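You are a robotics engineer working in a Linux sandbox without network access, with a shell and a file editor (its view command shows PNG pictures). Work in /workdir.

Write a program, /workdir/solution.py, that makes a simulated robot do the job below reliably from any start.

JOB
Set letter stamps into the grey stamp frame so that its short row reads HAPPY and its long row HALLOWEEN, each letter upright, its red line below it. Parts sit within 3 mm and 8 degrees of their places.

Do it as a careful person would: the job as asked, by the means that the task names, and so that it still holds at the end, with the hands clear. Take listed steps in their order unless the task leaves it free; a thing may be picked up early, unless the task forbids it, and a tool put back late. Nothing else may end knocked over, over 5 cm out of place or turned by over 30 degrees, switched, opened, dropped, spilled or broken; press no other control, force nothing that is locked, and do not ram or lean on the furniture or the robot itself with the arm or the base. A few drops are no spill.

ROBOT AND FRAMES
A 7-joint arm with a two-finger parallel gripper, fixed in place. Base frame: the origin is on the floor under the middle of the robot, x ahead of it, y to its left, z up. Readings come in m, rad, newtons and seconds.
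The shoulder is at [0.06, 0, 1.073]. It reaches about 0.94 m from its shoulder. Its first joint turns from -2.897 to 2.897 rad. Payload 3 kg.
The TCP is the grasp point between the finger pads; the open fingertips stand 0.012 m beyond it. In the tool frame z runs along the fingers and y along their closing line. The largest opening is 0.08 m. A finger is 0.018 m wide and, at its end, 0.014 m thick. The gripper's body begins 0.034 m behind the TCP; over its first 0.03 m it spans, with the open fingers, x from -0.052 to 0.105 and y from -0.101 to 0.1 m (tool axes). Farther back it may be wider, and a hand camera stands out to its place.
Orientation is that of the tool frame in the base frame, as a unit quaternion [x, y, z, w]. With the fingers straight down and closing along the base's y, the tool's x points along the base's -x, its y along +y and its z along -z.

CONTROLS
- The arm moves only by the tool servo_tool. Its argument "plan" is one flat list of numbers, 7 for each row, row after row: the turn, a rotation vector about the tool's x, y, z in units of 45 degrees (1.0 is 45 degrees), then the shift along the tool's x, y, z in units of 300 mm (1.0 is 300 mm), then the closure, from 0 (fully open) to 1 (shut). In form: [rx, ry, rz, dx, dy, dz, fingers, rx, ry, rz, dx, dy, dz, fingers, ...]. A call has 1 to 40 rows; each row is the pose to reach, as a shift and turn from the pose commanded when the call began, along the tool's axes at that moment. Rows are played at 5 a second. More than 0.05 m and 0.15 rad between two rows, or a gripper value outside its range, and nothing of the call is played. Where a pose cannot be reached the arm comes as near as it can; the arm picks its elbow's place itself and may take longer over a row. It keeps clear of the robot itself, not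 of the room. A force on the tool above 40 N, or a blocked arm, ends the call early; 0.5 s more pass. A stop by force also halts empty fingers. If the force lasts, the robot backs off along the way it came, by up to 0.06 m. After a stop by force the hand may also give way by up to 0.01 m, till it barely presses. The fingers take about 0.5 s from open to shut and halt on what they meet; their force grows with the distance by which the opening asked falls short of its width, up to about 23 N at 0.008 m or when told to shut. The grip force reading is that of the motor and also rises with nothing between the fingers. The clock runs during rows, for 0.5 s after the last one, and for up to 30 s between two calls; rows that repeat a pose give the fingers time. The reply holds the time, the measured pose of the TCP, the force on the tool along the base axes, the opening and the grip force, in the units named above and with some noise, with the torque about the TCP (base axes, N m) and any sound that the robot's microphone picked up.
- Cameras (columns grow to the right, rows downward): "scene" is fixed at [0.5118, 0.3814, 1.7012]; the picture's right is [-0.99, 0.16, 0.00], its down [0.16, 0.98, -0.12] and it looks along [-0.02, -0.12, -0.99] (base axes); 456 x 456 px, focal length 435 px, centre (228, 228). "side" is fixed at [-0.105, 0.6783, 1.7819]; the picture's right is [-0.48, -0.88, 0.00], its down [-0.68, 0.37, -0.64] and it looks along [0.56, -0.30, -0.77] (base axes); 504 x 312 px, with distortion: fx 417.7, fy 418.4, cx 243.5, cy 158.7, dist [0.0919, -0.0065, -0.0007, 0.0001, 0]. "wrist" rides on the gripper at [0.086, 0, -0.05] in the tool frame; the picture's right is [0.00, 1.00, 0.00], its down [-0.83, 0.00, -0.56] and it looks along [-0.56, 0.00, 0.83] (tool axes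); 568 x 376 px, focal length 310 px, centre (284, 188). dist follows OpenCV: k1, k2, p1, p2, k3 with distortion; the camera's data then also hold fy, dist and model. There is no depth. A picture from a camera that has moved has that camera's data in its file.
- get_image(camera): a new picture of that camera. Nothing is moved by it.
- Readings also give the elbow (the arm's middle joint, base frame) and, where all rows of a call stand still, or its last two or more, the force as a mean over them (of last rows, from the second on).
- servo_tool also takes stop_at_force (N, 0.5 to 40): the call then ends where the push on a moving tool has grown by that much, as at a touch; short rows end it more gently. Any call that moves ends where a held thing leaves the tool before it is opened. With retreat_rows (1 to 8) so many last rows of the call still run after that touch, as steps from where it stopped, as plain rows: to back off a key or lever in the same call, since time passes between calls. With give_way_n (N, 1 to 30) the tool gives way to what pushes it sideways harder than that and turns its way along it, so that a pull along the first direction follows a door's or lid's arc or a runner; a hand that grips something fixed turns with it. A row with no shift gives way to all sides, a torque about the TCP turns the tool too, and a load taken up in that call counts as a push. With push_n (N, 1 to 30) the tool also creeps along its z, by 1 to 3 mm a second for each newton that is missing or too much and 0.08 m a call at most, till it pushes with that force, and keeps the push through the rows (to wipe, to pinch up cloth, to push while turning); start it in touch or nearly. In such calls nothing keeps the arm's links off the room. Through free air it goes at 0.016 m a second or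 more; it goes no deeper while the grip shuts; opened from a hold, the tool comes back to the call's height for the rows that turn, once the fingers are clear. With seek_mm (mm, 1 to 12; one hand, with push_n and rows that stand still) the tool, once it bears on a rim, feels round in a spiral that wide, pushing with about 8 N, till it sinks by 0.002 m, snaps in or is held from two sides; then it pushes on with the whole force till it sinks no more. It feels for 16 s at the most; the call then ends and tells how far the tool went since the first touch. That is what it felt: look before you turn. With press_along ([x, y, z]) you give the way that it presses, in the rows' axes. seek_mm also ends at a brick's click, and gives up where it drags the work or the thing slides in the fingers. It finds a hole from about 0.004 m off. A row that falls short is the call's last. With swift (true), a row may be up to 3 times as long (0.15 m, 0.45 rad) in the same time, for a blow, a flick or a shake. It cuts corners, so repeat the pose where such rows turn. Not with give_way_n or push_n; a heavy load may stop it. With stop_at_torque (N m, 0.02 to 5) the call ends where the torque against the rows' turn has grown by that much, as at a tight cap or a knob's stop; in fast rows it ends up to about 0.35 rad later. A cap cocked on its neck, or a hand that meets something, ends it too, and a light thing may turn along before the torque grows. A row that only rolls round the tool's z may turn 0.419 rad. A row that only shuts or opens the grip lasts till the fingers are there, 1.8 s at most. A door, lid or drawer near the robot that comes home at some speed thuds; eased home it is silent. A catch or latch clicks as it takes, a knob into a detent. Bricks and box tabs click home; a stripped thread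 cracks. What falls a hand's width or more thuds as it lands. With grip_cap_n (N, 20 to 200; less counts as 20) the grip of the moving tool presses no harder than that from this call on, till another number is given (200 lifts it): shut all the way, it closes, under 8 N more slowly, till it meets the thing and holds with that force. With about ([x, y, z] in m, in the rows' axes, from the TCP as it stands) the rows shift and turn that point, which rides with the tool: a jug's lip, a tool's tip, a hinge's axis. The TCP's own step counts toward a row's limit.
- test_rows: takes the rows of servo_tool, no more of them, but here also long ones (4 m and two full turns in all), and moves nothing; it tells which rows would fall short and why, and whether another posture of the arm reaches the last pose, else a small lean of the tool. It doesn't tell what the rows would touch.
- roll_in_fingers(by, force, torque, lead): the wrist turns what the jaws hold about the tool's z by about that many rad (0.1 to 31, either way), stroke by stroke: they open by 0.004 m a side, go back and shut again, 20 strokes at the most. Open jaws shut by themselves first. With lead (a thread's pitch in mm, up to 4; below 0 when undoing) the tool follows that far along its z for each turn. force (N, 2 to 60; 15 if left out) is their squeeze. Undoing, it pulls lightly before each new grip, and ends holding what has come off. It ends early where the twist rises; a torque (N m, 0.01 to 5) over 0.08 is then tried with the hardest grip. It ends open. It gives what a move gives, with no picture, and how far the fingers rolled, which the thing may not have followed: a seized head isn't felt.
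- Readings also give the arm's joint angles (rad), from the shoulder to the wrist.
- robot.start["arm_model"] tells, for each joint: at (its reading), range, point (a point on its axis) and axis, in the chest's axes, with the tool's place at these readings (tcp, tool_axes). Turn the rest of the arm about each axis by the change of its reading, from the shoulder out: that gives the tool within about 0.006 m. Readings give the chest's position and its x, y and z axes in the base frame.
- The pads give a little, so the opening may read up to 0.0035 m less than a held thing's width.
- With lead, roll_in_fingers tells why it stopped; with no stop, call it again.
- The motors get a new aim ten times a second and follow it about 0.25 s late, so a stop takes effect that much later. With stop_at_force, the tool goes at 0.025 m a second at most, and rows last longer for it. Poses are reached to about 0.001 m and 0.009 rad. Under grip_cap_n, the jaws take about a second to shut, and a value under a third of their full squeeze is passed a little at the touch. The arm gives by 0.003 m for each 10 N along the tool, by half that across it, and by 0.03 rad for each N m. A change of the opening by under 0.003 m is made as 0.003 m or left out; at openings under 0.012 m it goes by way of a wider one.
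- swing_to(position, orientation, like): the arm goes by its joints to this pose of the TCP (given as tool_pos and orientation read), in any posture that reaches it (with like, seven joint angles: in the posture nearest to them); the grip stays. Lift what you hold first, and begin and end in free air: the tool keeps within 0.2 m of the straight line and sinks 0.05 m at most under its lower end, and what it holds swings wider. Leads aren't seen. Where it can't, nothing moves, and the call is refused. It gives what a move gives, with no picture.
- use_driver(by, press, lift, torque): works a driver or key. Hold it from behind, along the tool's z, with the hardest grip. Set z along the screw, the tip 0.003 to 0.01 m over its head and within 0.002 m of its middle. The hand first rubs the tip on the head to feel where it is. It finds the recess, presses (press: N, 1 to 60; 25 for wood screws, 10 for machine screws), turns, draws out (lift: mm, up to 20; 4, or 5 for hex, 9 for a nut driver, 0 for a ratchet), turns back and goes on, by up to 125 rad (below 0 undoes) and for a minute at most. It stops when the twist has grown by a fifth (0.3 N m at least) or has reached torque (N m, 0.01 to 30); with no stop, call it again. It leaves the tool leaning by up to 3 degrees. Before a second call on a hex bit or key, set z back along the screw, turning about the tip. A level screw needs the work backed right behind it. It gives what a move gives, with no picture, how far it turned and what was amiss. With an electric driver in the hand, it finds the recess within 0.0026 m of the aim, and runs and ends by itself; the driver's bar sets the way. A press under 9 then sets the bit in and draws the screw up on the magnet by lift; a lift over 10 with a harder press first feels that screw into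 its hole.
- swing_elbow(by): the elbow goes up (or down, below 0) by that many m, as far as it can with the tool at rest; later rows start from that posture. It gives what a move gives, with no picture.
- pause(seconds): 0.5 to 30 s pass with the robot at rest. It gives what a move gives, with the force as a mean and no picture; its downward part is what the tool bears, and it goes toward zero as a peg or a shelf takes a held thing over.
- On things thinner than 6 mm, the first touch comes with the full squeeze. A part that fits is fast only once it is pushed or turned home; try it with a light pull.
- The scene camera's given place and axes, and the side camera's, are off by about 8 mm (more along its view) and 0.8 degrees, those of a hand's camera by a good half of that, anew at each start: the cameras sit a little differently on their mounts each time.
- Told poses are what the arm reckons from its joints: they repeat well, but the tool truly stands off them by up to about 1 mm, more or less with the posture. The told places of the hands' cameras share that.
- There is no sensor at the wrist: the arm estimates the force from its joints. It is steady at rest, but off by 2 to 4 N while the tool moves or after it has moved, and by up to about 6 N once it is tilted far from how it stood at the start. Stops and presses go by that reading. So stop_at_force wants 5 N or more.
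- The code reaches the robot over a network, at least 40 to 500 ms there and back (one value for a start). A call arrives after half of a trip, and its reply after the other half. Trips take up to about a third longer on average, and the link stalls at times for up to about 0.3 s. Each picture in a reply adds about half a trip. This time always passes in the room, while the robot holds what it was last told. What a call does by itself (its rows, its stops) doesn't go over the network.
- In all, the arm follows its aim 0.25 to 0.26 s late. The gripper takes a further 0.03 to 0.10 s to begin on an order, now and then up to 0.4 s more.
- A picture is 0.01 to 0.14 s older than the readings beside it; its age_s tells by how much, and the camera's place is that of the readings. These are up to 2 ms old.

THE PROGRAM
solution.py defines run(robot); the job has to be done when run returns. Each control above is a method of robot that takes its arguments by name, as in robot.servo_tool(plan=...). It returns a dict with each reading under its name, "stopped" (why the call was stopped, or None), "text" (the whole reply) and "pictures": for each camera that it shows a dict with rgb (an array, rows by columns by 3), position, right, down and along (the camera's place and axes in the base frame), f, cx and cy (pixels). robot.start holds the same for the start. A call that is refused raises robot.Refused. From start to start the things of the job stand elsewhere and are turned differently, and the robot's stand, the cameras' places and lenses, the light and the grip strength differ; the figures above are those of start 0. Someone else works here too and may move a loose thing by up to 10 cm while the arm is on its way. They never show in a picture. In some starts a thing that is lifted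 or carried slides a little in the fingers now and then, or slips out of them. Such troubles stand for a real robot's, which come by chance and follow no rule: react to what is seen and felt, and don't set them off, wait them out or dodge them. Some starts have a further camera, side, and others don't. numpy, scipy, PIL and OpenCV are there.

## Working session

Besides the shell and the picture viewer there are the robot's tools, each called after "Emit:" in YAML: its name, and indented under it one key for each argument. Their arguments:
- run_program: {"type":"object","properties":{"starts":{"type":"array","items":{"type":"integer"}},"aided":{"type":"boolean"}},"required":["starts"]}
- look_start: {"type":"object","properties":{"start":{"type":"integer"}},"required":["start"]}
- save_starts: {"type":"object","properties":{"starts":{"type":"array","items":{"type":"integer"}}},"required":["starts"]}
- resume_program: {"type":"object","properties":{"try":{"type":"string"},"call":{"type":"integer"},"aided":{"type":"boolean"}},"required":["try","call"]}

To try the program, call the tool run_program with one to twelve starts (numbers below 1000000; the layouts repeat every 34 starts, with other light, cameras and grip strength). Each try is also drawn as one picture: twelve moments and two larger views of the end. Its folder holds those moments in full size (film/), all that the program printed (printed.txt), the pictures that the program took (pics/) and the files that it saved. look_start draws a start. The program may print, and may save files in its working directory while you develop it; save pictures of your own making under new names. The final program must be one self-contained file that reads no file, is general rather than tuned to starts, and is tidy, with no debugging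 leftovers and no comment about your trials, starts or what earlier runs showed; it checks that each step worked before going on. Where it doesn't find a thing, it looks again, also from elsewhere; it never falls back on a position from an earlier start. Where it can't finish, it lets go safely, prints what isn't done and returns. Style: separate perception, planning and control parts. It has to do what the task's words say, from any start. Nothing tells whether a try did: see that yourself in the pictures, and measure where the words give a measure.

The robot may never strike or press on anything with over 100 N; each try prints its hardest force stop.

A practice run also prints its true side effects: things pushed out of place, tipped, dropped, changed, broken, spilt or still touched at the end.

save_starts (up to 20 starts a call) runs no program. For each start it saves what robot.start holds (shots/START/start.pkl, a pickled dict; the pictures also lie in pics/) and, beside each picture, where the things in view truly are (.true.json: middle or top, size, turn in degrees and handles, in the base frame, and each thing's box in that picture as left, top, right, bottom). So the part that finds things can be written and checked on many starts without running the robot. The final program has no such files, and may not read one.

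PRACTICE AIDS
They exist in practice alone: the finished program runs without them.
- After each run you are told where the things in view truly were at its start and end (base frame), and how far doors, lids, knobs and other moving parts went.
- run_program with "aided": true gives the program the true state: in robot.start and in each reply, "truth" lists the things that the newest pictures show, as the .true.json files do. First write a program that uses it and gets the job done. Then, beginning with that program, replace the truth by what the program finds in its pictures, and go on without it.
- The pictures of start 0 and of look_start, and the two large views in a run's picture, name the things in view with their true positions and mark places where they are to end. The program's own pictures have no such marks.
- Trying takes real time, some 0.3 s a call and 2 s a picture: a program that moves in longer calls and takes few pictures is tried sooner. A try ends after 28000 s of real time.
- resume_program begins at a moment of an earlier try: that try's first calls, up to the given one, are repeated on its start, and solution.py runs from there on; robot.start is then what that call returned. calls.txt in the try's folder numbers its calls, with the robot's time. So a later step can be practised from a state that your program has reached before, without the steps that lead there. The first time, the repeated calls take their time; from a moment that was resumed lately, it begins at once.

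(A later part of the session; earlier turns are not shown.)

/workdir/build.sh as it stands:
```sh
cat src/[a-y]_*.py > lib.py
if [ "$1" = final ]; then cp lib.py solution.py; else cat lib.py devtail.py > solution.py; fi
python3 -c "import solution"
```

```bash
cd /workdir && cat show.sh; grep -v -e "hold" -e "frame" runs/028_start239/trace.txt | cut -c1-150 | head -120
```

```text
awk -v a=$2 -v b=$3 '$1>=a && $1<=b' runs/$1/trace.txt | grep -v move_frame | sed 's/np.float64//' | cut -c1-${4:-230}
19 28s   calibrate -> (8, [3.6, 7.0, -4.8, -2.1, 1.4, -0.8], [392.0, 489.4, 757.2])
23 35s   REFUSED swing_to it found no way there; nothing moved
26 45s   take_overview -> (2, 9)
36 70s   survey -> ('AABEEHHLLNOPRSTWY', 1)
42 82s   find_fallen -> ((0, 90), '0.28', [354.6, 468.2, 763.3], array([ 0.76, -0.65, -0.07]))
42 82s   find_fallen -> ((-75, -60, -45, -30, -15, 20, 40, 60), '0.45', [334.0, 494.6, 786.5], array([-0.15,  0.13,  0.98]))
42 82s   examine -> ([392.0, 489.4, 757.2], 'AABEEHHLLNOPRSTWY', 1, [])
48 104s   find_fallen -> ((0, 90), '0.23', [339.9, 516.9, 770.3], array([-0.11, -0.07, -0.99]))
48 104s   find_fallen -> ((-75, -60, -45, -30, -15, 20, 40, 60), '0.34', [280.5, 576.2, 768.6], array([ 0.26, -0.35,  0.9 ]))
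48 104s   examine -> ([323.1, 561.9, 757.2], 'AABEEHHLLNOPRSTWY', 1, [])
54 125s   find_fallen -> ((0, 90), '0.32', [446.0, 469.8, 764.5], array([ 0.62, -0.77, -0.11]))
54 125s   find_fallen -> ((-75, -60, -45, -30, -15, 20, 40, 60), '0.25', [495.6, 416.7, 785.0], array([-0.37, -0.33,  0.87]))
54 125s   examine -> ([460.8, 416.9, 757.2], 'AABEEHHLLNOPRSTWY', 1, [])
60 146s   find_fallen -> ((0, 90), '0.29', [265.0, 642.9, 777.5], array([ 0.64, -0.77,  0.07]))
60 146s   find_fallen -> ((-75, -60, -45, -30, -15, 20, 40, 60), '0.27', [251.9, 612.9, 771.6], array([ 0.65, -0.72,  0.25]))
60 146s   examine -> ([254.2, 634.4, 757.2], 'AABEEHHLLNOPRSTWY', 1, [])
66 168s   find_fallen -> ((0, 90), '0.36', [362.7, 459.7, 765.2], array([ 0.73, -0.65, -0.21]))
66 168s   find_fallen -> ((-75, -60, -45, -30, -15, 20, 40, 60), '0.36', [342.8, 471.1, 770.9], array([ 0.59, -0.65,  0.48]))
66 168s   examine -> ([319.4, 420.5, 757.2], 'AABEEHHLLNOPRSTWY', 1, [])
72 189s   find_fallen -> ((0, 90), '0.33', [413.1, 510.2, 768.9], array([-0.7 , -0.64,  0.32]))
72 189s   find_fallen -> ((-75, -60, -45, -30, -15, 20, 40, 60), '0.25', [438.2, 553.7, 753.6], array([ 0.55,  0.52, -0.66]))
72 189s   examine -> ([464.5, 558.3, 757.2], 'AABEEHHLLNOPRSTWY', 1, [])
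78 210s   find_fallen -> ((0, 90), '0.22', [479.7, 398.9, 766.5], array([ 0.59,  0.8 , -0.03]))
78 210s   find_fallen -> ((-75, -60, -45, -30, -15, 20, 40, 60), '0.26', [467.4, 378.4, 765.8], array([ 0.67,  0.63, -0.4 ]))
78 210s   examine -> ([529.7, 344.4, 757.2], 'AABEEHHLLNOPRSTWY', 1, [])
84 233s   find_fallen -> ((0, 90), '0.28', [199.2, 550.4, 770.5], array([ 0.58, -0.8 , -0.15]))
84 233s   find_fallen -> ((-75, -60, -45, -30, -15, 20, 40, 60), '0.21', [204.8, 553.1, 776.9], array([-0.42, -0.28, -0.86]))
84 233s   examine -> ([250.6, 493.1, 757.2], 'AABEEHHLLNOPRSTWY', 1, [])
90 254s   find_fallen -> ((0, 90), '0.25', [371.8, 571.0, 764.7], array([-0.74,  0.66,  0.13]))
90 254s   find_fallen -> ((-75, -60, -45, -30, -15, 20, 40, 60), '0.33', [355.0, 612.6, 784.3], array([ 0.22, -0.26,  0.94]))
90 254s   examine -> ([395.6, 630.8, 757.2], 'AABEEHHLLNOPRSTWY', 1, [])
96 276s   find_fallen -> ((0, 90), '0.26', [446.6, 369.1, 765.3], array([ 0.11,  0.11, -0.99]))
96 276s   find_fallen -> ((-75, -60, -45, -30, -15, 20, 40, 60), '0.15', [411.1, 378.0, 764.7], array([ 0.31, -0.47, -0.83]))
96 276s   examine -> ([388.3, 348.0, 757.2], 'AABEEHHLLNOPRSTWY', 1, [])
102 297s   find_fallen -> ((0, 90), '0.24', [522.7, 442.1, 763.8], array([ 0.74, -0.63, -0.24]))
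102 297s   find_fallen -> ((-75, -60, -45, -30, -15, 20, 40, 60), '0.26', [482.4, 483.6, 748.7], array([-0.59,  0.66,  0.47]))
102 297s   examine -> ([533.3, 485.7, 757.2], 'AABEEHHLLNOPRSTWY', 1, [])
108 319s   find_fallen -> ((0, 90), '0.23', [225.4, 584.2, 776.6], array([0.63, 0.75, 0.21]))
108 319s   find_fallen -> ((-75, -60, -45, -30, -15, 20, 40, 60), '0.34', [219.6, 577.1, 792.8], array([-0.49, -0.45,  0.74]))
108 319s   examine -> ([181.7, 565.6, 757.2], 'AABEEHHLLNOPRSTWY', 1, [])
114 340s   find_fallen -> ((0, 90), '0.82', [265.6, 759.1, 751.4], array([ 0.46,  0.89, -0.  ]))
114 340s   examine -> ([326.8, 703.3, 757.2], '?AABEEHHLLNOPRSTWY', 0, [])
114 340s take slot 0 H r0.736 tw27 ln-0 z0.7722 sp63 op30 cost 0.00 [-0.0, 0.0, 6.0] p-0.0
120 352s   lower -> ('-0.3', False, [-0.7, 0.5, 1.4], 'foot off', [0.0, 0.2])
122 354s   __init__ -> ('[-0.2, 0.0, 5.6] p0.1', '[0.1, 0.1, 5.9] p0.0', '')
122 354s   take -> ('open', 0.0195, '[0.1, 0.1, 5.9] p0.0', [507.1, 583.8, 766.9], np.float64(-100.5), [])
124 357s   measure -> (['[0.0, 0.0, 0.0] 0.14', '[0.0, 0.0, 0.0] 0.14', '[-0.1, 0.1, 0.6] 0.14'], '[0.1, 0.1, 5.9] p0.0', '', [], '')
125 363s   lower -> ('2.0', True, [0.3, -0.1, 1.6], 'foot off', [0.1, -0.6])
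126 364s   insert -> True
128 366s   confirm -> [('H', [-0.1, 0.4, 0.2, 0.0, 0.0, 8.4])]
128 366s take slot 1 A r0.479 tw52 ln-0 z0.7722 sp316 op30 cost 0.00 [-0.0, 0.0, 6.0] p-0.0
134 376s   lower -> ('-0.1', False, [0.9, -0.5, 2.3], 'foot off', [0.4, -0.2])
136 377s   __init__ -> ('[-0.4, 0.0, 6.0] p0.2', '[-0.2, 0.1, 5.9] p0.2', '')
136 377s   take -> ('open', 0.0195, '[-0.2, 0.1, 5.9] p0.2', [504.0, 179.2, 766.4], np.float64(-105.6), [])
138 381s   measure -> (['[0.0, 0.0, 0.0] 0.13', '[0.0, 0.0, 0.0] 0.13', '[-0.2, 0.1, 0.3] 0.13'], '[-0.2, 0.1, 5.9] p0.2', '', [], '')
139 387s   lower -> ('1.8', True, [-1.4, 1.0, 2.1], 'foot off', [-0.1, -0.2])
140 388s   insert -> True
142 390s   confirm -> [('A', [-0.1, 0.3, -0.0, 0.0, 0.0, 8.9])]
142 390s take slot 2 P r0.560 tw108 ln-0 z0.7812 sp238 op25 cost 0.40 [-0.0, 0.0, 8.0] p-0.0
148 399s   lower -> ('0.3', False, [0.1, 0.7, 2.1], 'foot off', [-0.4, 0.1])
150 400s   __init__ -> ('[0.5, 0.0, 6.3] p-0.0', '[0.6, 0.2, 5.8] p-0.1', '')
150 400s   take -> ('open', 0.0195, '[0.6, 0.2, 5.8] p-0.1', [557.5, 257.2, 773.3], np.float64(-45.1), [])
152 404s   measure -> (['[0.0, 0.0, 0.0] 0.15', '[-0.0, 0.0, 0.0] 0.15', '[-0.4, 0.2, 0.0] 0.15'], '[0.6, 0.2, 5.8] p-0.1', '', [], '')
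153 410s   lower -> ('1.7', True, [-0.3, 0.7, 2.3], 'foot off', [0.0, 0.1])
154 412s   insert -> True
156 413s   confirm -> [('P', [-0.5, 0.3, -0.3, 0.0, 0.0, -3.1])]
156 413s take slot 4 Y r0.760 tw47 ln-0 z0.7722 sp39 op30 cost 0.00 [-0.0, 0.0, 6.0] p-0.0
162 423s   lower -> ('0.3', False, [-0.6, -0.1, 1.2], 'foot off', [0.0, -0.2])
164 424s   __init__ -> ('[-0.2, 0.0, 6.2] p0.1', '[-0.1, 0.1, 5.7] p0.1', '')
164 424s   take -> ('open', 0.0195, '[-0.1, 0.1, 5.7] p0.1', [299.2, 720.8, 766.2], np.float64(-61.7), [])
166 428s   measure -> (['[0.0, 0.0, 0.0] 0.16', '[0.0, 0.0, 0.0] 0.16', '[-0.5, 0.3, 0.0] 0.16'], '[-0.1, 0.1, 5.7] p0.1', '', [], '')
167 434s   lower -> ('1.9', False, [-1.6, -1.0, 5.4], 'foot off', [0.2, -0.1])
168 435s   insert -> True
170 437s   confirm -> [('Y', [-0.0, 0.3, 0.0, 0.0, 0.0, -5.5])]
170 437s take slot 5 H r0.744 tw-67 ln-0 z0.7722 sp55 op30 cost 0.00 [-0.0, 0.0, 6.0] p-0.0
176 448s   lower -> ('-0.1', False, [-0.3, 0.3, 2.1], 'foot off', [-0.2, 0.1])
178 449s   __init__ -> ('[0.2, 0.0, 5.8] p-0.2', '[0.3, 0.1, 6.0] p-0.3', '')
178 449s   take -> ('open', 0.0195, '[0.3, 0.1, 6.0] p-0.3', [553.8, 556.3, 767.3], np.float64(160.8), [])
180 455s   measure -> (['[0.0, 0.0, 0.0] 0.15', '[-0.0, 0.0, 0.0] 0.15', '[-0.3, 0.1, -0.6] 0.15'], '[0.3, 0.1, 6.0] p-0.3', '', [], '')
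181 461s   lower -> ('1.9', False, [1.4, 0.4, 4.7], 'foot off', [0.2, -0.6])
182 462s   insert -> True
184 464s   confirm -> [('H', [-0.4, 0.3, -0.1, 0.0, 0.0, 3.7])]
184 464s take slot 6 A r0.743 tw7 ln-0 z0.7722 sp55 op30 cost 0.00 [0.0, 0.0, 6.0] p-0.0
190 473s   lower -> ('0.4', False, [-2.4, 0.4, 1.4], 'foot off', [-0.8, 0.0])
192 474s   __init__ -> ('[0.9, 0.0, 6.4] p0.0', '[0.4, 0.1, 5.4] p-0.0', '')
192 474s   take -> ('open', 0.0195, '[0.4, 0.1, 5.4] p-0.0', [344.7, 687.6, 764.4], np.float64(-105.6), [])
194 478s   measure -> (['[0.0, 0.0, 0.0] 0.11', '[-0.0, 0.0, 0.0] 0.11', '[0.0, -0.0, 0.3] 0.11'], '[0.4, 0.1, 5.4] p-0.0', '', [], '')
195 483s   lower -> ('0.4', False, [-0.9, 1.8, 3.2], 'foot off', [-0.8, 0.0])
196 485s   insert -> True
198 486s   confirm -> [('A', [0.3, 0.4, -0.2, 0.0, 0.0, 1.3])]
198 486s take slot 7 L r0.520 tw194 ln-0 z0.7722 sp276 op30 cost 0.00 [0.0, 0.0, 6.0] p-0.0
206 505s   lower -> ('0.1', False, [0.6, 1.3, 0.9], 'foot off', [0.0, 0.9])
208 506s   __init__ -> ('[0.0, 0.0, 6.2] p-0.2', '[0.5, 0.0, 6.0] p-0.2', '')
208 506s   take -> ('open', 0.0195, '[0.5, 0.0, 6.0] p-0.2', [293.7, 464.5, 766.7], np.float64(77.3), [])
210 511s   measure -> (['[0.0, 0.0, 0.0] 0.17', '[0.0, -0.1, -0.0] 0.17', '[-0.4, 0.2, 0.0] 0.17'], '[0.5, 0.0, 6.0] p-0.2', '', [], '')
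211 517s   lower -> ('1.8', True, [-0.8, 0.4, 1.4], 'foot off', [0.2, -0.0])
212 518s   insert -> True
214 520s   confirm -> [('L', [0.0, 0.2, 0.0, 0.0, 0.0, -11.7])]
214 520s take slot 8 L r0.605 tw106 ln-0 z0.7812 sp193 op25 cost 0.40 [0.0, 0.0, 8.0] p-0.0
220 529s   lower -> ('0.2', False, [-0.7, 0.7, 0.9], 'foot off', [-0.4, -0.4])
222 531s   __init__ -> ('[0.4, 0.0, 6.2] p0.1', '[0.5, 0.1, 6.1] p0.2', '')
222 531s   take -> ('open', 0.0195, '[0.5, 0.1, 6.1] p0.2', [591.0, 290.4, 773.8], np.float64(-45.1), [])
224 534s   measure -> (['[0.0, 0.0, 0.0] 0.14', '[0.0, 0.0, 0.0] 0.14', '[-0.6, 0.4, 0.0] 0.14'], '[0.5, 0.1, 6.1] p0.2', '', [], '')
225 540s   lower -> ('2.1', True, [-2.2, 0.2, 2.4], 'foot off', [-0.1, 0.2])
226 542s   insert -> True
228 543s   confirm -> [('L', [-0.0, 0.0, 0.1, 0.0, 0.0, 9.0])]
228 543s take slot 9 O r0.661 tw54 ln-0 z0.7812 sp138 op25 cost 0.40 [0.0, 0.0, 8.0] p-0.0
234 552s   lower -> ('0.1', False, [-1.4, -0.4, 1.0], 'foot off', [-0.1, 0.1])
236 554s   __init__ -> ('[0.0, 0.0, 6.0] p-0.3', '[0.1, 0.2, 5.5] p-0.3', '')
236 554s   take -> ('open', 0.0195, '[0.1, 0.2, 5.5] p-0.3', [198.3, 646.3, 773.0], np.float64(-48.3), [])
238 557s   measure -> (['[0.0, 0.0, 0.0] 0.14', '[-0.0, 0.1, 0.0] 0.14', '[-0.3, 0.3, 0.6] 0.13'], '[0.1, 0.2, 5.5] p-0.3', '', [], '')
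239 563s   lower -> ('1.6', False, [-1.1, -1.6, 5.2], 'foot off', [-0.4, -0.2])
240 564s   insert -> True
242 566s   confirm -> [('O', [-0.3, 0.4, 0.1, 0.0, 0.0, 4.7])]
242 566s take slot 10 W r0.467 tw95 ln-0 z0.7722 sp327 op30 cost 0.00 [0.0, 0.0, 6.0] p-0.0
248 574s   lower -> ('0.2', False, [-0.2, 1.2, 2.7], 'foot off', [-0.2, 0.7])
250 575s   __init__ -> ('[0.2, 0.0, 6.2] p-0.0', '[0.3, 0.3, 5.8] p-0.1', '')
250 575s   take -> ('open', 0.0195, '[0.3, 0.3, 5.8] p-0.1', [307.1, 396.5, 766.0], np.float64(-26.4), [])
252 578s   measure -> (['[0.0, 0.0, 0.0] 0.10', '[0.0, 0.0, 0.0] 0.10', '[-0.5, 0.4, 0.6] 0.10'], '[0.3, 0.3, 5.8] p-0.1', '', [], '')
253 583s   lower -> ('1.5', True, [0.5, 1.0, 2.7], 'foot off', [0.0, 0.0])
```

```bash
cd /workdir && sh build.sh final && wc -l solution.py && awk 'length>100' solution.py | wc -l && grep -n -E "open\(|np\.(save|load)|pickle|imwrite|imread|truth|import os|TODO|debug|trace" solution.py; grep -n "print(" solution.py; grep -n -i -E "start|trial|earlier|run " solution.py | grep -E '#|"""' ; python3 - <<'E'
import ast,re,collections
src=open('/workdir/solution.py').read(); t=ast.parse(src)
names=set()
for n in ast.walk(t):
    if isinstance(n,(ast.FunctionDef,ast.ClassDef)): names.add(n.name)
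    elif isinstance(n,ast.Name) and isinstance(n.ctx,ast.Store): names.add(n.id)
    elif isinstance(n,ast.Attribute) and isinstance(n.ctx,ast.Store): names.add(n.attr)
    elif isinstance(n,ast.alias): names.add(n.asname or n.name)
    elif isinstance(n,ast.arg): names.add(n.arg)
loads=collections.Counter()
for n in ast.walk(t):
    if isinstance(n,ast.Name) and isinstance(n.ctx,ast.Load): loads[n.id]+=1
    elif isinstance(n,ast.Attribute) and isinstance(n.ctx,ast.Load): loads[n.attr]+=1
print('never loaded:',sorted(x for x in names if not loads[x]))
for f in ast.walk(t):
    if isinstance(f,ast.FunctionDef):
        st={n.id for n in ast.walk(f) if isinstance(n,ast.Name) and isinstance(n.ctx,ast.Store)}|{a.arg for a in f.args.args}
        ld={n.id for n in ast.walk(f) if isinstance(n,ast.Name) and isinstance(n.ctx,ast.Load)}
        u=st-ld-{'_','self'}
        if u: print(f.name,u)
E
md5sum solution.py
```

```text
1950 solution.py
0
1550:        print(f"{context}: {setback}.")
1940:            print(f"Done: the frame reads {SHORT_WORD} / {LONG_WORD}.")
1942:            print(f"Not done: {slot_name(slot)} is not set.")
188:    """A raster on the x-y plane of a pose, centred on it: columns run along x, rows along y."""
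692:    """Of trials (rotation, positions `step` apart), the pose whose edges the views show best."""
1087:    """Poses from start to goal on an arc round the shoulder, unwinding the wrist as needed."""
never loaded: ['_', '__init__', 'run']
search_stamp {'score'}
dff4a74183bdecd428977cf9cd144f77  solution.py
```

```bash
cd /workdir && python3 - <<'E'
import re
p='src/e_stamps.py'; s=open(p).read()
s=re.sub(r'\btrials\b','options',s); s=re.sub(r'\btrial\b','option',s)
open(p,'w').write(s)
E
sh build.sh final && awk 'length>100' solution.py; grep -n -E "trial" solution.py; grep -n "option" src/e_stamps.py; md5sum solution.py
```

```text
25:def search_stamp(views, options, step):
26:    """Of options (rotation, positions `step` apart), the pose whose edges the views show best."""
27:    middle = make_pose(options[0][1].mean(axis=0))
28:    scores = np.zeros((len(options), len(options[0][1])))
33:        for (rotation, positions), score in zip(options, scores):
41:    option, position = np.unravel_index(scores.argmax(), scores.shape)
42:    return make_pose(options[option][1][position], options[option][0])
68:    relief, options = support(grid.points).astype(np.float32), []
77:            options.append((rotation, spots + heights[:, None] * UP))
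78:    pose = search_stamp(views, options, 2 * MM)
80:    options = [(turn("z", yaw) @ pose[:3, :3] @ turn("y", tilt), positions)
83:            for guess in (pose, search_stamp(views, options, MM))]
0ddafb2864dd428d8b5699ff968d1aa6  solution.py
```

Emit:
run_program:
  starts: [1000,1001,1002,1003,1004,1005,1006,1007,1008,1009,1010,1011]

```text
start 1000: the program ran to its end; ended at 542 s after 262 calls; force stops 0; side effects: none; picture: runs/029_start1000/film.png
truly, at the start (base frame, m): stamp frame middle [0.548, 0.439, 0.748], turned -49.0 degrees; letter h stamp middle [0.352, 0.388, 0.757], turned 142.0 degrees; letter a stamp middle [0.4, 0.424, 0.757], turned -76.0 degrees; letter p stamp middle [0.382, 0.731, 0.757], turned -150.0 degrees; letter p stamp middle [0.699, 0.187, 0.764], turned -45.0 degrees; letter y stamp middle [0.457, 0.694, 0.757], turned 80.0 degrees; letter h stamp middle [0.552, 0.199, 0.757], turned 10.0 degrees; letter a stamp middle [0.533, 0.6, 0.757], turned -22.0 degrees; letter l stamp middle [0.28, 0.479, 0.757], turned 14.0 degrees; letter l stamp middle [0.732, 0.22, 0.764], turned -45.0 degrees; letter o stamp middle [0.359, 0.593, 0.764], turned -45.0 degrees; letter w stamp middle [0.742, 0.366, 0.757], turned -169.0 degrees; letter e stamp middle [0.605, 0.542, 0.757], turned 65.0 degrees; letter e stamp middle [0.55, 0.14, 0.757], turned 48.0 degrees; letter n stamp middle [0.699, 0.253, 0.764], turned 135.0 degrees; letter s stamp middle [0.665, 0.22, 0.764], turned -45.0 degrees
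truly, at the end (base frame, m): stamp frame middle [0.548, 0.439, 0.748], turned -49.0 degrees; letter h stamp middle [0.461, 0.507, 0.758], turned -48.0 degrees; letter a stamp middle [0.479, 0.487, 0.758], turned -48.0 degrees; letter p stamp middle [0.587, 0.437, 0.758], turned -48.0 degrees; letter p stamp middle [0.568, 0.458, 0.758], turned -48.0 degrees; letter y stamp middle [0.604, 0.418, 0.758], turned -48.0 degrees; letter h stamp middle [0.533, 0.499, 0.758], turned -49.0 degrees; letter a stamp middle [0.551, 0.477, 0.758], turned -48.0 degrees; letter l stamp middle [0.497, 0.466, 0.758], turned -49.0 degrees; letter l stamp middle [0.515, 0.447, 0.758], turned -49.0 degrees; letter o stamp middle [0.533, 0.425, 0.758], turned -49.0 degrees; letter w stamp middle [0.55, 0.406, 0.758], turned -48.0 degrees; letter e stamp middle [0.569, 0.385, 0.758], turned -49.0 degrees; letter e stamp middle [0.586, 0.365, 0.758], turned -49.0 degrees; letter n stamp middle [0.604, 0.345, 0.758], turned -48.0 degrees; letter s stamp middle [0.665, 0.22, 0.764], turned -45.0 degrees
Done: the frame reads HAPPY / HALLOWEEN.

start 1001: the program ran to its end; ended at 676 s after 373 calls; force stops 0; side effects: none; picture: runs/029_start1001/film.png
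truly, at the start (base frame, m): stamp frame middle [0.407, 0.528, 0.748], turned -43.0 degrees; letter h stamp middle [0.326, 0.462, 0.757], turned -99.0 degrees; letter a stamp middle [0.267, 0.483, 0.757], turned 116.0 degrees; letter p stamp middle [0.147, 0.536, 0.757], turned 179.0 degrees; letter p stamp middle [0.559, 0.265, 0.764], turned -43.0 degrees; letter y stamp middle [0.42, 0.648, 0.757], turned 26.0 degrees; letter h stamp middle [0.41, 0.351, 0.757], turned -125.0 degrees; letter a stamp middle [0.747, 0.4, 0.757], turned -145.0 degrees; letter l stamp middle [0.318, 0.739, 0.75], turned -38.0 degrees; letter l stamp middle [0.592, 0.299, 0.764], turned -43.0 degrees; letter o stamp middle [0.218, 0.663, 0.764], turned -45.0 degrees; letter w stamp middle [0.694, 0.224, 0.757], turned -27.0 degrees; letter e stamp middle [0.394, 0.719, 0.757], turned -83.0 degrees; letter e stamp middle [0.617, 0.54, 0.757], turned -113.0 degrees; letter n stamp middle [0.557, 0.332, 0.764], turned 137.0 degrees; letter t stamp middle [0.185, 0.63, 0.764], turned -45.0 degrees
truly, at the end (base frame, m): stamp frame middle [0.407, 0.528, 0.748], turned -43.0 degrees; letter h stamp middle [0.315, 0.586, 0.758], turned -43.0 degrees; letter a stamp middle [0.334, 0.568, 0.758], turned -43.0 degrees; letter p stamp middle [0.426, 0.549, 0.758], turned -43.0 degrees; letter p stamp middle [0.446, 0.53, 0.758], turned -43.0 degrees; letter y stamp middle [0.466, 0.511, 0.758], turned -43.0 degrees; letter h stamp middle [0.386, 0.585, 0.758], turned -43.0 degrees; letter a stamp middle [0.407, 0.567, 0.758], turned -43.0 degrees; letter l stamp middle [0.373, 0.531, 0.758], turned -43.0 degrees; letter l stamp middle [0.354, 0.55, 0.758], turned -43.0 degrees; letter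 o stamp middle [0.394, 0.513, 0.758], turned -43.0 degrees; letter w stamp middle [0.413, 0.495, 0.758], turned -43.0 degrees; letter e stamp middle [0.454, 0.458, 0.758], turned -43.0 degrees; letter e stamp middle [0.434, 0.476, 0.758], turned -43.0 degrees; letter n stamp middle [0.473, 0.44, 0.758], turned -43.0 degrees; letter s stamp middle [0.525, 0.297, 0.764], turned -43.0 degrees
At letter 1 (H) of HALLOWEEN: the H is not where it stood.
At letter 4 (L) of HALLOWEEN: the stamp slipped out of the fingers.
At letter 4 (L) of HALLOWEEN: the hand met something on its way down.
Done: the frame reads HAPPY / HALLOWEEN.

start 1002: the program ran to its end; ended at 468 s after 265 calls; force stops 0; side effects: none; picture: runs/029_start1002/film.png
truly, at the start (base frame, m): stamp frame middle [0.521, 0.358, 0.748], turned -43.0 degrees; letter h stamp middle [0.227, 0.359, 0.757], turned 124.0 degrees; letter a stamp middle [0.516, 0.511, 0.757], turned -169.0 degrees; letter p stamp middle [0.395, 0.579, 0.757], turned -140.0 degrees; letter p stamp middle [0.663, 0.081, 0.764], turned -45.0 degrees; letter y stamp middle [0.338, 0.323, 0.757], turned -5.0 degrees; letter h stamp middle [0.765, 0.236, 0.757], turned -74.0 degrees; letter a stamp middle [0.396, 0.311, 0.757], turned 124.0 degrees; letter l stamp middle [0.477, 0.254, 0.757], turned 91.0 degrees; letter l stamp middle [0.697, 0.114, 0.764], turned -45.0 degrees; letter o stamp middle [0.324, 0.486, 0.764], turned -45.0 degrees; letter w stamp middle [0.512, 0.21, 0.757], turned -168.0 degrees; letter e stamp middle [0.281, 0.294, 0.757], turned -156.0 degrees; letter e stamp middle [0.813, 0.346, 0.757], turned -86.0 degrees; letter n stamp middle [0.663, 0.147, 0.764], turned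 135.0 degrees; letter s stamp middle [0.63, 0.114, 0.764], turned -45.0 degrees
truly, at the end (base frame, m): stamp frame middle [0.521, 0.358, 0.748], turned -43.0 degrees; letter h stamp middle [0.429, 0.417, 0.758], turned -44.0 degrees; letter a stamp middle [0.449, 0.399, 0.758], turned -43.0 degrees; letter p stamp middle [0.541, 0.379, 0.758], turned -43.0 degrees; letter p stamp middle [0.56, 0.361, 0.758], turned -43.0 degrees; letter y stamp middle [0.58, 0.341, 0.758], turned -43.0 degrees; letter h stamp middle [0.501, 0.415, 0.758], turned -44.0 degrees; letter a stamp middle [0.521, 0.397, 0.758], turned -43.0 degrees; letter l stamp middle [0.488, 0.362, 0.758], turned -44.0 degrees; letter l stamp middle [0.468, 0.38, 0.758], turned -43.0 degrees; letter o stamp middle [0.508, 0.343, 0.758], turned -43.0 degrees; letter w stamp middle [0.528, 0.325, 0.758], turned -43.0 degrees; letter e stamp middle [0.547, 0.306, 0.758], turned -44.0 degrees; letter e stamp middle [0.567, 0.289, 0.758], turned -43.0 degrees; letter n stamp middle [0.587, 0.27, 0.758], turned -43.0 degrees; letter s stamp middle [0.63, 0.114, 0.764], turned -45.0 degrees
Done: the frame reads HAPPY / HALLOWEEN.

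start 1003: the program ran to its end; ended at 474 s after 274 calls; force stops 0; side effects: none; picture: runs/029_start1003/film.png
truly, at the start (base frame, m): stamp frame middle [0.501, 0.447, 0.748], turned -48.0 degrees; letter h stamp middle [0.478, 0.669, 0.757], turned 100.0 degrees; letter a stamp middle [0.209, 0.514, 0.757], turned -151.0 degrees; letter p stamp middle [0.44, 0.733, 0.757], turned -172.0 degrees; letter p stamp middle [0.663, 0.222, 0.764], turned -45.0 degrees; letter y stamp middle [0.543, 0.582, 0.757], turned 52.0 degrees; letter h stamp middle [0.413, 0.349, 0.757], turned 93.0 degrees; letter a stamp middle [0.673, 0.508, 0.757], turned -144.0 degrees; letter l stamp middle [0.307, 0.445, 0.757], turned -38.0 degrees; letter l stamp middle [0.697, 0.255, 0.764], turned -45.0 degrees; letter o stamp middle [0.324, 0.628, 0.764], turned -45.0 degrees; letter w stamp middle [0.432, 0.267, 0.757], turned -147.0 degrees; letter e stamp middle [0.388, 0.411, 0.757], turned 29.0 degrees; letter e stamp middle [0.548, 0.233, 0.757], turned -169.0 degrees; letter n stamp middle [0.663, 0.288, 0.764], turned 135.0 degrees; letter s stamp middle [0.63, 0.255, 0.764], turned -45.0 degrees
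truly, at the end (base frame, m): stamp frame middle [0.501, 0.447, 0.748], turned -48.0 degrees; letter h stamp middle [0.414, 0.514, 0.758], turned -48.0 degrees; letter a stamp middle [0.503, 0.486, 0.758], turned -48.0 degrees; letter p stamp middle [0.54, 0.446, 0.758], turned -48.0 degrees; letter p stamp middle [0.521, 0.466, 0.758], turned -48.0 degrees; letter y stamp middle [0.559, 0.426, 0.758], turned -48.0 degrees; letter h stamp middle [0.486, 0.506, 0.758], turned -49.0 degrees; letter a stamp middle [0.432, 0.495, 0.758], turned -47.0 degrees; letter l stamp middle [0.45, 0.474, 0.758], turned -48.0 degrees; letter l stamp middle [0.468, 0.454, 0.758], turned -48.0 degrees; letter o stamp middle [0.487, 0.434, 0.758], turned -48.0 degrees; letter w stamp middle [0.505, 0.414, 0.758], turned -48.0 degrees; letter e stamp middle [0.523, 0.394, 0.758], turned -48.0 degrees; letter e stamp middle [0.541, 0.374, 0.758], turned -48.0 degrees; letter n stamp middle [0.559, 0.354, 0.758], turned -48.0 degrees; letter s stamp middle [0.63, 0.255, 0.764], turned -45.0 degrees
Done: the frame reads HAPPY / HALLOWEEN.

start 1004: the program ran to its end; ended at 632 s after 307 calls; force stops 0; side effects: none; picture: runs/029_start1004/film.png
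truly, at the start (base frame, m): stamp frame middle [0.514, 0.472, 0.748], turned -36.0 degrees; letter h stamp middle [0.436, 0.713, 0.757], turned 114.0 degrees; letter a stamp middle [0.3, 0.449, 0.757], turned 20.0 degrees; letter p stamp middle [0.391, 0.359, 0.757], turned -163.0 degrees; letter p stamp middle [0.663, 0.222, 0.764], turned -45.0 degrees; letter y stamp middle [0.263, 0.475, 0.757], turned 97.0 degrees; letter h stamp middle [0.383, 0.426, 0.757], turned -77.0 degrees; letter a stamp middle [0.609, 0.143, 0.757], turned 74.0 degrees; letter l stamp middle [0.356, 0.769, 0.757], turned -155.0 degrees; letter l stamp middle [0.697, 0.255, 0.764], turned -45.0 degrees; letter o stamp middle [0.324, 0.628, 0.764], turned -45.0 degrees; letter w stamp middle [0.734, 0.464, 0.757], turned 42.0 degrees; letter e stamp middle [0.496, 0.314, 0.757], turned 124.0 degrees; letter e stamp middle [0.701, 0.618, 0.757], turned 134.0 degrees; letter n stamp middle [0.663, 0.288, 0.764], turned 135.0 degrees; letter t stamp middle [0.291, 0.595, 0.764], turned -45.0 degrees
truly, at the end (base frame, m): stamp frame middle [0.514, 0.472, 0.748], turned -36.0 degrees; letter h stamp middle [0.415, 0.519, 0.758], turned -36.0 degrees; letter a stamp middle [0.508, 0.51, 0.758], turned -36.0 degrees; letter p stamp middle [0.531, 0.495, 0.758], turned -36.0 degrees; letter p stamp middle [0.552, 0.479, 0.758], turned -36.0 degrees; letter y stamp middle [0.574, 0.463, 0.758], turned -36.0 degrees; letter h stamp middle [0.487, 0.526, 0.758], turned -36.0 degrees; letter a stamp middle [0.437, 0.503, 0.758], turned -37.0 degrees; letter l stamp middle [0.481, 0.471, 0.758], turned -36.0 degrees; letter l stamp middle [0.459, 0.487, 0.758], turned -36.0 degrees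; letter o stamp middle [0.502, 0.456, 0.758], turned -36.0 degrees; letter w stamp middle [0.524, 0.439, 0.758], turned -36.0 degrees; letter e stamp middle [0.546, 0.424, 0.758], turned -36.0 degrees; letter e stamp middle [0.568, 0.408, 0.758], turned -36.0 degrees; letter n stamp middle [0.59, 0.392, 0.758], turned -36.0 degrees; letter s stamp middle [0.63, 0.255, 0.764], turned -45.0 degrees
Done: the frame reads HAPPY / HALLOWEEN.

start 1005: the program ran to its end; ended at 523 s after 279 calls; force stops 0; side effects: none; picture: runs/029_start1005/film.png
truly, at the start (base frame, m): stamp frame middle [0.542, 0.432, 0.748], turned -44.0 degrees; letter h stamp middle [0.598, 0.52, 0.757], turned 62.0 degrees; letter a stamp middle [0.509, 0.695, 0.757], turned -66.0 degrees; letter p stamp middle [0.483, 0.346, 0.757], turned 69.0 degrees; letter p stamp middle [0.709, 0.182, 0.764], turned -44.0 degrees; letter y stamp middle [0.3, 0.458, 0.757], turned 44.0 degrees; letter h stamp middle [0.477, 0.257, 0.757], turned 50.0 degrees; letter a stamp middle [0.496, 0.207, 0.757], turned 117.0 degrees; letter l stamp middle [0.584, 0.704, 0.757], turned 158.0 degrees; letter l stamp middle [0.742, 0.216, 0.764], turned -44.0 degrees; letter o stamp middle [0.337, 0.588, 0.764], turned -50.0 degrees; letter w stamp middle [0.409, 0.378, 0.757], turned 97.0 degrees; letter e stamp middle [0.585, 0.629, 0.757], turned -120.0 degrees; letter e stamp middle [0.321, 0.394, 0.757], turned 5.0 degrees; letter n stamp middle [0.708, 0.248, 0.764], turned 136.0 degrees; letter s stamp middle [0.675, 0.215, 0.764], turned -44.0 degrees
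truly, at the end (base frame, m): stamp frame middle [0.542, 0.432, 0.748], turned -44.0 degrees; letter h stamp middle [0.522, 0.49, 0.758], turned -44.0 degrees; letter a stamp middle [0.469, 0.474, 0.758], turned -44.0 degrees; letter p stamp middle [0.581, 0.433, 0.758], turned -44.0 degrees; letter p stamp middle [0.561, 0.452, 0.758], turned -44.0 degrees; letter y stamp middle [0.6, 0.414, 0.758], turned -44.0 degrees; letter h stamp middle [0.45, 0.493, 0.758], turned -44.0 degrees; letter a stamp middle [0.542, 0.471, 0.758], turned -44.0 degrees; letter l stamp middle [0.509, 0.436, 0.758], turned -44.0 degrees; letter l stamp middle [0.489, 0.455, 0.758], turned -44.0 degrees; letter o stamp middle [0.528, 0.418, 0.758], turned -43.0 degrees; letter w stamp middle [0.547, 0.399, 0.758], turned -44.0 degrees; letter e stamp middle [0.586, 0.361, 0.758], turned -44.0 degrees; letter e stamp middle [0.567, 0.38, 0.758], turned -44.0 degrees; letter n stamp middle [0.606, 0.343, 0.758], turned -44.0 degrees; letter s stamp middle [0.675, 0.215, 0.764], turned -44.0 degrees
Done: the frame reads HAPPY / HALLOWEEN.

start 1006: the program ran to its end; ended at 628 s after 321 calls; force stops 0; side effects: none; picture: runs/029_start1006/film.png
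truly, at the start (base frame, m): stamp frame middle [0.627, 0.023, 0.748], turned -84.0 degrees; letter h stamp middle [0.435, 0.225, 0.757], turned 25.0 degrees; letter a stamp middle [0.703, 0.267, 0.75], turned -152.0 degrees; letter p stamp middle [0.518, 0.054, 0.757], turned 71.0 degrees; letter p stamp middle [0.531, -0.255, 0.764], turned -91.0 degrees; letter y stamp middle [0.463, 0.145, 0.757], turned -149.0 degrees; letter h stamp middle [0.416, 0.069, 0.757], turned 36.0 degrees; letter a stamp middle [0.456, -0.337, 0.757], turned 36.0 degrees; letter l stamp middle [0.62, 0.312, 0.764], turned -90.0 degrees; letter l stamp middle [0.578, -0.255, 0.764], turned -91.0 degrees; letter o stamp middle [0.573, 0.265, 0.764], turned -90.0 degrees; letter w stamp middle [0.409, -0.249, 0.757], turned -16.0 degrees; letter e stamp middle [0.474, 0.278, 0.757], turned -76.0 degrees; letter e stamp middle [0.402, -0.078, 0.757], turned 147.0 degrees; letter n stamp middle [0.579, -0.208, 0.764], turned 89.0 degrees; letter s stamp middle [0.532, -0.208, 0.764], turned -91.0 degrees
truly, at the end (base frame, m): stamp frame middle [0.627, 0.023, 0.748], turned -84.0 degrees; letter h stamp middle [0.649, 0.08, 0.758], turned -84.0 degrees; letter a stamp middle [0.599, 0.102, 0.758], turned -84.0 degrees; letter p stamp middle [0.658, -0.001, 0.758], turned -85.0 degrees; letter p stamp middle [0.655, 0.026, 0.758], turned -85.0 degrees; letter y stamp middle [0.661, -0.028, 0.758], turned -85.0 degrees; letter h stamp middle [0.596, 0.128, 0.758], turned -84.0 degrees; letter a stamp middle [0.652, 0.053, 0.758], turned -85.0 degrees; letter l stamp middle [0.602, 0.075, 0.758], turned -84.0 degrees; letter l stamp middle [0.605, 0.048, 0.758], turned -84.0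 degrees; letter o stamp middle [0.607, 0.021, 0.758], turned -84.0 degrees; letter w stamp middle [0.61, -0.005, 0.758], turned -85.0 degrees; letter e stamp middle [0.616, -0.059, 0.758], turned -84.0 degrees; letter e stamp middle [0.613, -0.032, 0.758], turned -85.0 degrees; letter n stamp middle [0.619, -0.086, 0.758], turned -84.0 degrees; letter s stamp middle [0.532, -0.208, 0.764], turned -91.0 degrees
At letter 2 (A) of HAPPY: the A is not where it stood.
Done: the frame reads HAPPY / HALLOWEEN.

start 1007: the program ran to its end; ended at 556 s after 276 calls; force stops 0; side effects: none; picture: runs/029_start1007/film.png
truly, at the start (base frame, m): stamp frame middle [0.621, 0.444, 0.748], turned -45.0 degrees; letter h stamp middle [0.41, 0.401, 0.757], turned 78.0 degrees; letter a stamp middle [0.555, 0.697, 0.757], turned -170.0 degrees; letter p stamp middle [0.543, 0.332, 0.757], turned 159.0 degrees; letter p stamp middle [0.769, 0.187, 0.764], turned -45.0 degrees; letter y stamp middle [0.475, 0.362, 0.757], turned -53.0 degrees; letter h stamp middle [0.643, 0.553, 0.757], turned 16.0 degrees; letter a stamp middle [0.901, 0.232, 0.757], turned 170.0 degrees; letter l stamp middle [0.44, 0.335, 0.757], turned -180.0 degrees; letter l stamp middle [0.803, 0.22, 0.764], turned -45.0 degrees; letter o stamp middle [0.43, 0.593, 0.764], turned -45.0 degrees; letter w stamp middle [0.542, 0.246, 0.757], turned -10.0 degrees; letter e stamp middle [0.485, 0.44, 0.757], turned 32.0 degrees; letter e stamp middle [0.629, 0.242, 0.757], turned -173.0 degrees; letter n stamp middle [0.769, 0.253, 0.764], turned 135.0 degrees; letter t stamp middle [0.397, 0.559, 0.764], turned -45.0 degrees
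truly, at the end (base frame, m): stamp frame middle [0.621, 0.444, 0.748], turned -45.0 degrees; letter h stamp middle [0.531, 0.506, 0.758], turned -45.0 degrees; letter a stamp middle [0.622, 0.484, 0.758], turned -45.0 degrees; letter p stamp middle [0.641, 0.464, 0.758], turned -45.0 degrees; letter p stamp middle [0.66, 0.445, 0.758], turned -45.0 degrees; letter y stamp middle [0.679, 0.426, 0.758], turned -45.0 degrees; letter h stamp middle [0.603, 0.502, 0.758], turned -45.0 degrees; letter a stamp middle [0.549, 0.488, 0.758], turned -45.0 degrees; letter l stamp middle [0.569, 0.469, 0.758], turned -45.0 degrees; letter l stamp middle [0.588, 0.449, 0.758], turned -45.0 degrees; letter o stamp middle [0.607, 0.43, 0.758], turned -45.0 degrees; letter w stamp middle [0.626, 0.411, 0.758], turned -45.0 degrees; letter e stamp middle [0.645, 0.392, 0.758], turned -45.0 degrees; letter e stamp middle [0.665, 0.373, 0.758], turned -45.0 degrees; letter n stamp middle [0.684, 0.354, 0.758], turned -45.0 degrees; letter s stamp middle [0.736, 0.22, 0.764], turned -45.0 degrees
Done: the frame reads HAPPY / HALLOWEEN.

start 1008: the program ran to its end; ended at 617 s after 313 calls; force stops 0; side effects: none; picture: runs/029_start1008/film.png
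truly, at the start (base frame, m): stamp frame middle [0.479, 0.515, 0.748], turned -45.0 degrees; letter h stamp middle [0.485, 0.644, 0.757], turned 80.0 degrees; letter a stamp middle [0.172, 0.624, 0.757], turned 101.0 degrees; letter p stamp middle [0.445, 0.666, 0.757], turned -81.0 degrees; letter p stamp middle [0.628, 0.257, 0.764], turned -45.0 degrees; letter y stamp middle [0.419, 0.71, 0.757], turned 10.0 degrees; letter h stamp middle [0.628, 0.551, 0.757], turned -104.0 degrees; letter a stamp middle [0.367, 0.39, 0.757], turned 16.0 degrees; letter l stamp middle [0.242, 0.754, 0.75], turned 40.0 degrees; letter l stamp middle [0.661, 0.291, 0.764], turned -45.0 degrees; letter o stamp middle [0.289, 0.663, 0.764], turned -45.0 degrees; letter w stamp middle [0.434, 0.428, 0.757], turned -99.0 degrees; letter e stamp middle [0.261, 0.548, 0.757], turned -116.0 degrees; letter e stamp middle [0.362, 0.513, 0.757], turned -121.0 degrees; letter n stamp middle [0.628, 0.324, 0.764], turned 135.0 degrees; letter s stamp middle [0.595, 0.291, 0.764], turned -45.0 degrees
truly, at the end (base frame, m): stamp frame middle [0.479, 0.515, 0.748], turned -45.0 degrees; letter h stamp middle [0.389, 0.577, 0.758], turned -45.0 degrees; letter a stamp middle [0.408, 0.558, 0.758], turned -45.0 degrees; letter p stamp middle [0.499, 0.535, 0.758], turned -46.0 degrees; letter p stamp middle [0.519, 0.516, 0.758], turned -45.0 degrees; letter y stamp middle [0.537, 0.497, 0.758], turned -45.0 degrees; letter h stamp middle [0.461, 0.573, 0.758], turned -45.0 degrees; letter a stamp middle [0.481, 0.554, 0.758], turned -45.0 degrees; letter l stamp middle [0.447, 0.52, 0.758], turned -45.0 degrees; letter l stamp middle [0.427, 0.539, 0.758], turned -45.0 degrees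; letter o stamp middle [0.465, 0.501, 0.758], turned -45.0 degrees; letter w stamp middle [0.485, 0.482, 0.758], turned -45.0 degrees; letter e stamp middle [0.523, 0.444, 0.758], turned -45.0 degrees; letter e stamp middle [0.504, 0.463, 0.758], turned -45.0 degrees; letter n stamp middle [0.542, 0.425, 0.758], turned -45.0 degrees; letter s stamp middle [0.595, 0.291, 0.764], turned -45.0 degrees
At letter 4 (L) of HALLOWEEN: the hand met something on its way down.
At letter 4 (L) of HALLOWEEN: the hand met something on its way down.
Done: the frame reads HAPPY / HALLOWEEN.

start 1009: the program ran to its end; ended at 459 s after 248 calls; force stops 0; side effects: none; picture: runs/029_start1009/film.png
truly, at the start (base frame, m): stamp frame middle [0.442, 0.426, 0.748], turned -44.0 degrees; letter h stamp middle [0.568, 0.463, 0.757], turned -55.0 degrees; letter a stamp middle [0.341, 0.672, 0.757], turned 74.0 degrees; letter p stamp middle [0.194, 0.445, 0.757], turned 85.0 degrees; letter p stamp middle [0.593, 0.151, 0.764], turned -45.0 degrees; letter y stamp middle [0.157, 0.416, 0.757], turned -4.0 degrees; letter h stamp middle [0.66, 0.309, 0.757], turned 12.0 degrees; letter a stamp middle [0.37, 0.274, 0.757], turned -173.0 degrees; letter l stamp middle [0.38, 0.345, 0.757], turned -53.0 degrees; letter l stamp middle [0.626, 0.185, 0.764], turned -45.0 degrees; letter o stamp middle [0.253, 0.557, 0.764], turned -45.0 degrees; letter w stamp middle [0.421, 0.2, 0.757], turned -179.0 degrees; letter e stamp middle [0.242, 0.382, 0.757], turned 60.0 degrees; letter e stamp middle [0.453, 0.262, 0.757], turned 127.0 degrees; letter n stamp middle [0.593, 0.218, 0.764], turned 135.0 degrees; letter t stamp middle [0.22, 0.524, 0.764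], turned -45.0 degrees
truly, at the end (base frame, m): stamp frame middle [0.442, 0.426, 0.748], turned -44.0 degrees; letter h stamp middle [0.423, 0.484, 0.758], turned -44.0 degrees; letter a stamp middle [0.369, 0.468, 0.758], turned -44.0 degrees; letter p stamp middle [0.462, 0.447, 0.758], turned -45.0 degrees; letter p stamp middle [0.481, 0.428, 0.758], turned -44.0 degrees; letter y stamp middle [0.501, 0.41, 0.758], turned -44.0 degrees; letter h stamp middle [0.351, 0.486, 0.758], turned -44.0 degrees; letter a stamp middle [0.442, 0.465, 0.758], turned -43.0 degrees; letter l stamp middle [0.389, 0.45, 0.758], turned -44.0 degrees; letter l stamp middle [0.409, 0.43, 0.758], turned -43.0 degrees; letter o stamp middle [0.428, 0.412, 0.758], turned -43.0 degrees; letter w stamp middle [0.448, 0.393, 0.758], turned -44.0 degrees; letter e stamp middle [0.467, 0.375, 0.758], turned -43.0 degrees; letter e stamp middle [0.487, 0.356, 0.758], turned -44.0 degrees; letter n stamp middle [0.507, 0.337, 0.758], turned -44.0 degrees; letter s stamp middle [0.559, 0.185, 0.764], turned -45.0 degrees
Done: the frame reads HAPPY / HALLOWEEN.

start 1010: the program ran to its end; ended at 473 s after 263 calls; force stops 0; side effects: none; picture: runs/029_start1010/film.png
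truly, at the start (base frame, m): stamp frame middle [0.483, 0.522, 0.748], turned -36.0 degrees; letter h stamp middle [0.248, 0.547, 0.757], turned 27.0 degrees; letter a stamp middle [0.437, 0.416, 0.757], turned -90.0 degrees; letter p stamp middle [0.199, 0.518, 0.757], turned -157.0 degrees; letter p stamp middle [0.628, 0.257, 0.764], turned -45.0 degrees; letter y stamp middle [0.349, 0.417, 0.757], turned -172.0 degrees; letter h stamp middle [0.546, 0.241, 0.757], turned -16.0 degrees; letter a stamp middle [0.665, 0.501, 0.757], turned 144.0 degrees; letter l stamp middle [0.544, 0.67, 0.757], turned -90.0 degrees; letter l stamp middle [0.661, 0.291, 0.764], turned -45.0 degrees; letter o stamp middle [0.288, 0.663, 0.764], turned -45.0 degrees; letter w stamp middle [0.417, 0.317, 0.757], turned 144.0 degrees; letter e stamp middle [0.143, 0.557, 0.757], turned -152.0 degrees; letter e stamp middle [0.317, 0.495, 0.757], turned 98.0 degrees; letter n stamp middle [0.628, 0.324, 0.764], turned 135.0 degrees; letter t stamp middle [0.255, 0.63, 0.764], turned -45.0 degrees
truly, at the end (base frame, m): stamp frame middle [0.483, 0.522, 0.748], turned -36.0 degrees; letter h stamp middle [0.383, 0.57, 0.758], turned -36.0 degrees; letter a stamp middle [0.405, 0.554, 0.758], turned -36.0 degrees; letter p stamp middle [0.499, 0.545, 0.758], turned -36.0 degrees; letter p stamp middle [0.521, 0.529, 0.758], turned -37.0 degrees; letter y stamp middle [0.543, 0.513, 0.758], turned -36.0 degrees; letter h stamp middle [0.456, 0.577, 0.758], turned -36.0 degrees; letter a stamp middle [0.477, 0.561, 0.758], turned -36.0 degrees; letter l stamp middle [0.449, 0.522, 0.758], turned -36.0 degrees; letter l stamp middle [0.427, 0.538, 0.758], turned -36.0 degrees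; letter o stamp middle [0.471, 0.506, 0.758], turned -36.0 degrees; letter w stamp middle [0.493, 0.491, 0.758], turned -36.0 degrees; letter e stamp middle [0.514, 0.475, 0.758], turned -36.0 degrees; letter e stamp middle [0.537, 0.458, 0.758], turned -36.0 degrees; letter n stamp middle [0.558, 0.442, 0.758], turned -36.0 degrees; letter s stamp middle [0.595, 0.291, 0.764], turned -45.0 degrees
Done: the frame reads HAPPY / HALLOWEEN.

start 1011: the program ran to its end; ended at 438 s after 254 calls; force stops 0; side effects: none; picture: runs/029_start1011/film.png
truly, at the start (base frame, m): stamp frame middle [0.55, 0.43, 0.748], turned -44.0 degrees; letter h stamp middle [0.417, 0.362, 0.757], turned -155.0 degrees; letter a stamp middle [0.399, 0.46, 0.757], turned -89.0 degrees; letter p stamp middle [0.539, 0.585, 0.757], turned 16.0 degrees; letter p stamp middle [0.699, 0.187, 0.764], turned -45.0 degrees; letter y stamp middle [0.345, 0.348, 0.757], turned -60.0 degrees; letter h stamp middle [0.382, 0.323, 0.757], turned -131.0 degrees; letter a stamp middle [0.471, 0.343, 0.757], turned 24.0 degrees; letter l stamp middle [0.492, 0.704, 0.757], turned 42.0 degrees; letter l stamp middle [0.732, 0.22, 0.764], turned -45.0 degrees; letter o stamp middle [0.363, 0.593, 0.764], turned -53.0 degrees; letter w stamp middle [0.698, 0.415, 0.757], turned -11.0 degrees; letter e stamp middle [0.588, 0.641, 0.757], turned 77.0 degrees; letter e stamp middle [0.619, 0.093, 0.757], turned 80.0 degrees; letter n stamp middle [0.699, 0.253, 0.764], turned 135.0 degrees; letter s stamp middle [0.665, 0.22, 0.764], turned -45.0 degrees
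truly, at the end (base frame, m): stamp frame middle [0.55, 0.43, 0.748], turned -44.0 degrees; letter h stamp middle [0.531, 0.489, 0.758], turned -44.0 degrees; letter a stamp middle [0.55, 0.47, 0.758], turned -44.0 degrees; letter p stamp middle [0.569, 0.451, 0.758], turned -44.0 degrees; letter p stamp middle [0.589, 0.432, 0.758], turned -44.0 degrees; letter y stamp middle [0.608, 0.413, 0.758], turned -44.0 degrees; letter h stamp middle [0.459, 0.492, 0.758], turned -44.0 degrees; letter a stamp middle [0.479, 0.472, 0.758], turned -44.0 degrees; letter l stamp middle [0.517, 0.435, 0.758], turned -44.0 degrees; letter l stamp middle [0.497, 0.454, 0.758], turned -44.0 degrees; letter o stamp middle [0.536, 0.417, 0.758], turned -44.0 degrees; letter w stamp middle [0.555, 0.398, 0.758], turned -44.0 degrees; letter e stamp middle [0.594, 0.36, 0.758], turned -44.0 degrees; letter e stamp middle [0.575, 0.379, 0.758], turned -44.0 degrees; letter n stamp middle [0.614, 0.341, 0.758], turned -44.0 degrees; letter s stamp middle [0.665, 0.22, 0.764], turned -45.0 degrees
Done: the frame reads HAPPY / HALLOWEEN.
```

```bash
cd /workdir && ls runs/029_start1008 runs/029_start1008/film | head -40; cat runs/029_start1008/printed.txt; grep -n -i -E "stop|touch" runs/029_start1008/calls.txt | cut -c1-160 | head -5; sed -n 200,204p runs/029_start1008/calls.txt | cut -c1-300; cat pv.py
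```

```text
runs/029_start1008:
calls.txt
film
film.png
pics
printed.txt
solution.py

runs/029_start1008/film:
00_0s.png
01_19s.png
02_41s.png
03_79s.png
04_111s.png
05_141s.png
06_188s.png
07_238s.png
08_298s.png
09_414s.png
10_519s.png
11_617s.png
At letter 4 (L) of HALLOWEEN: the hand met something on its way down.
At letter 4 (L) of HALLOWEEN: the hand met something on its way down.
Done: the frame reads HAPPY / HALLOWEEN.
200 371.5 s get_image
201 377.1 s servo_tool
202 378.4 s servo_tool
203 380.0 s servo_tool
204 380.2 s get_image
from vis import *
import sys
ims=[]
for a in sys.argv[1:]:
    r,ks=a.split(':'); m=picmap(r)
    for k in ks.split(','):
        k=min(m,key=lambda x:abs(x-int(k)+.1)); im=cv2.resize(cv2.imread(m[k]),(568,376)); cv2.putText(im,str(k),(5,25),0,.8,(0,0,255),2); ims.append(im)
sheet(ims,'v/a.png',min(3,len(ims)))
```

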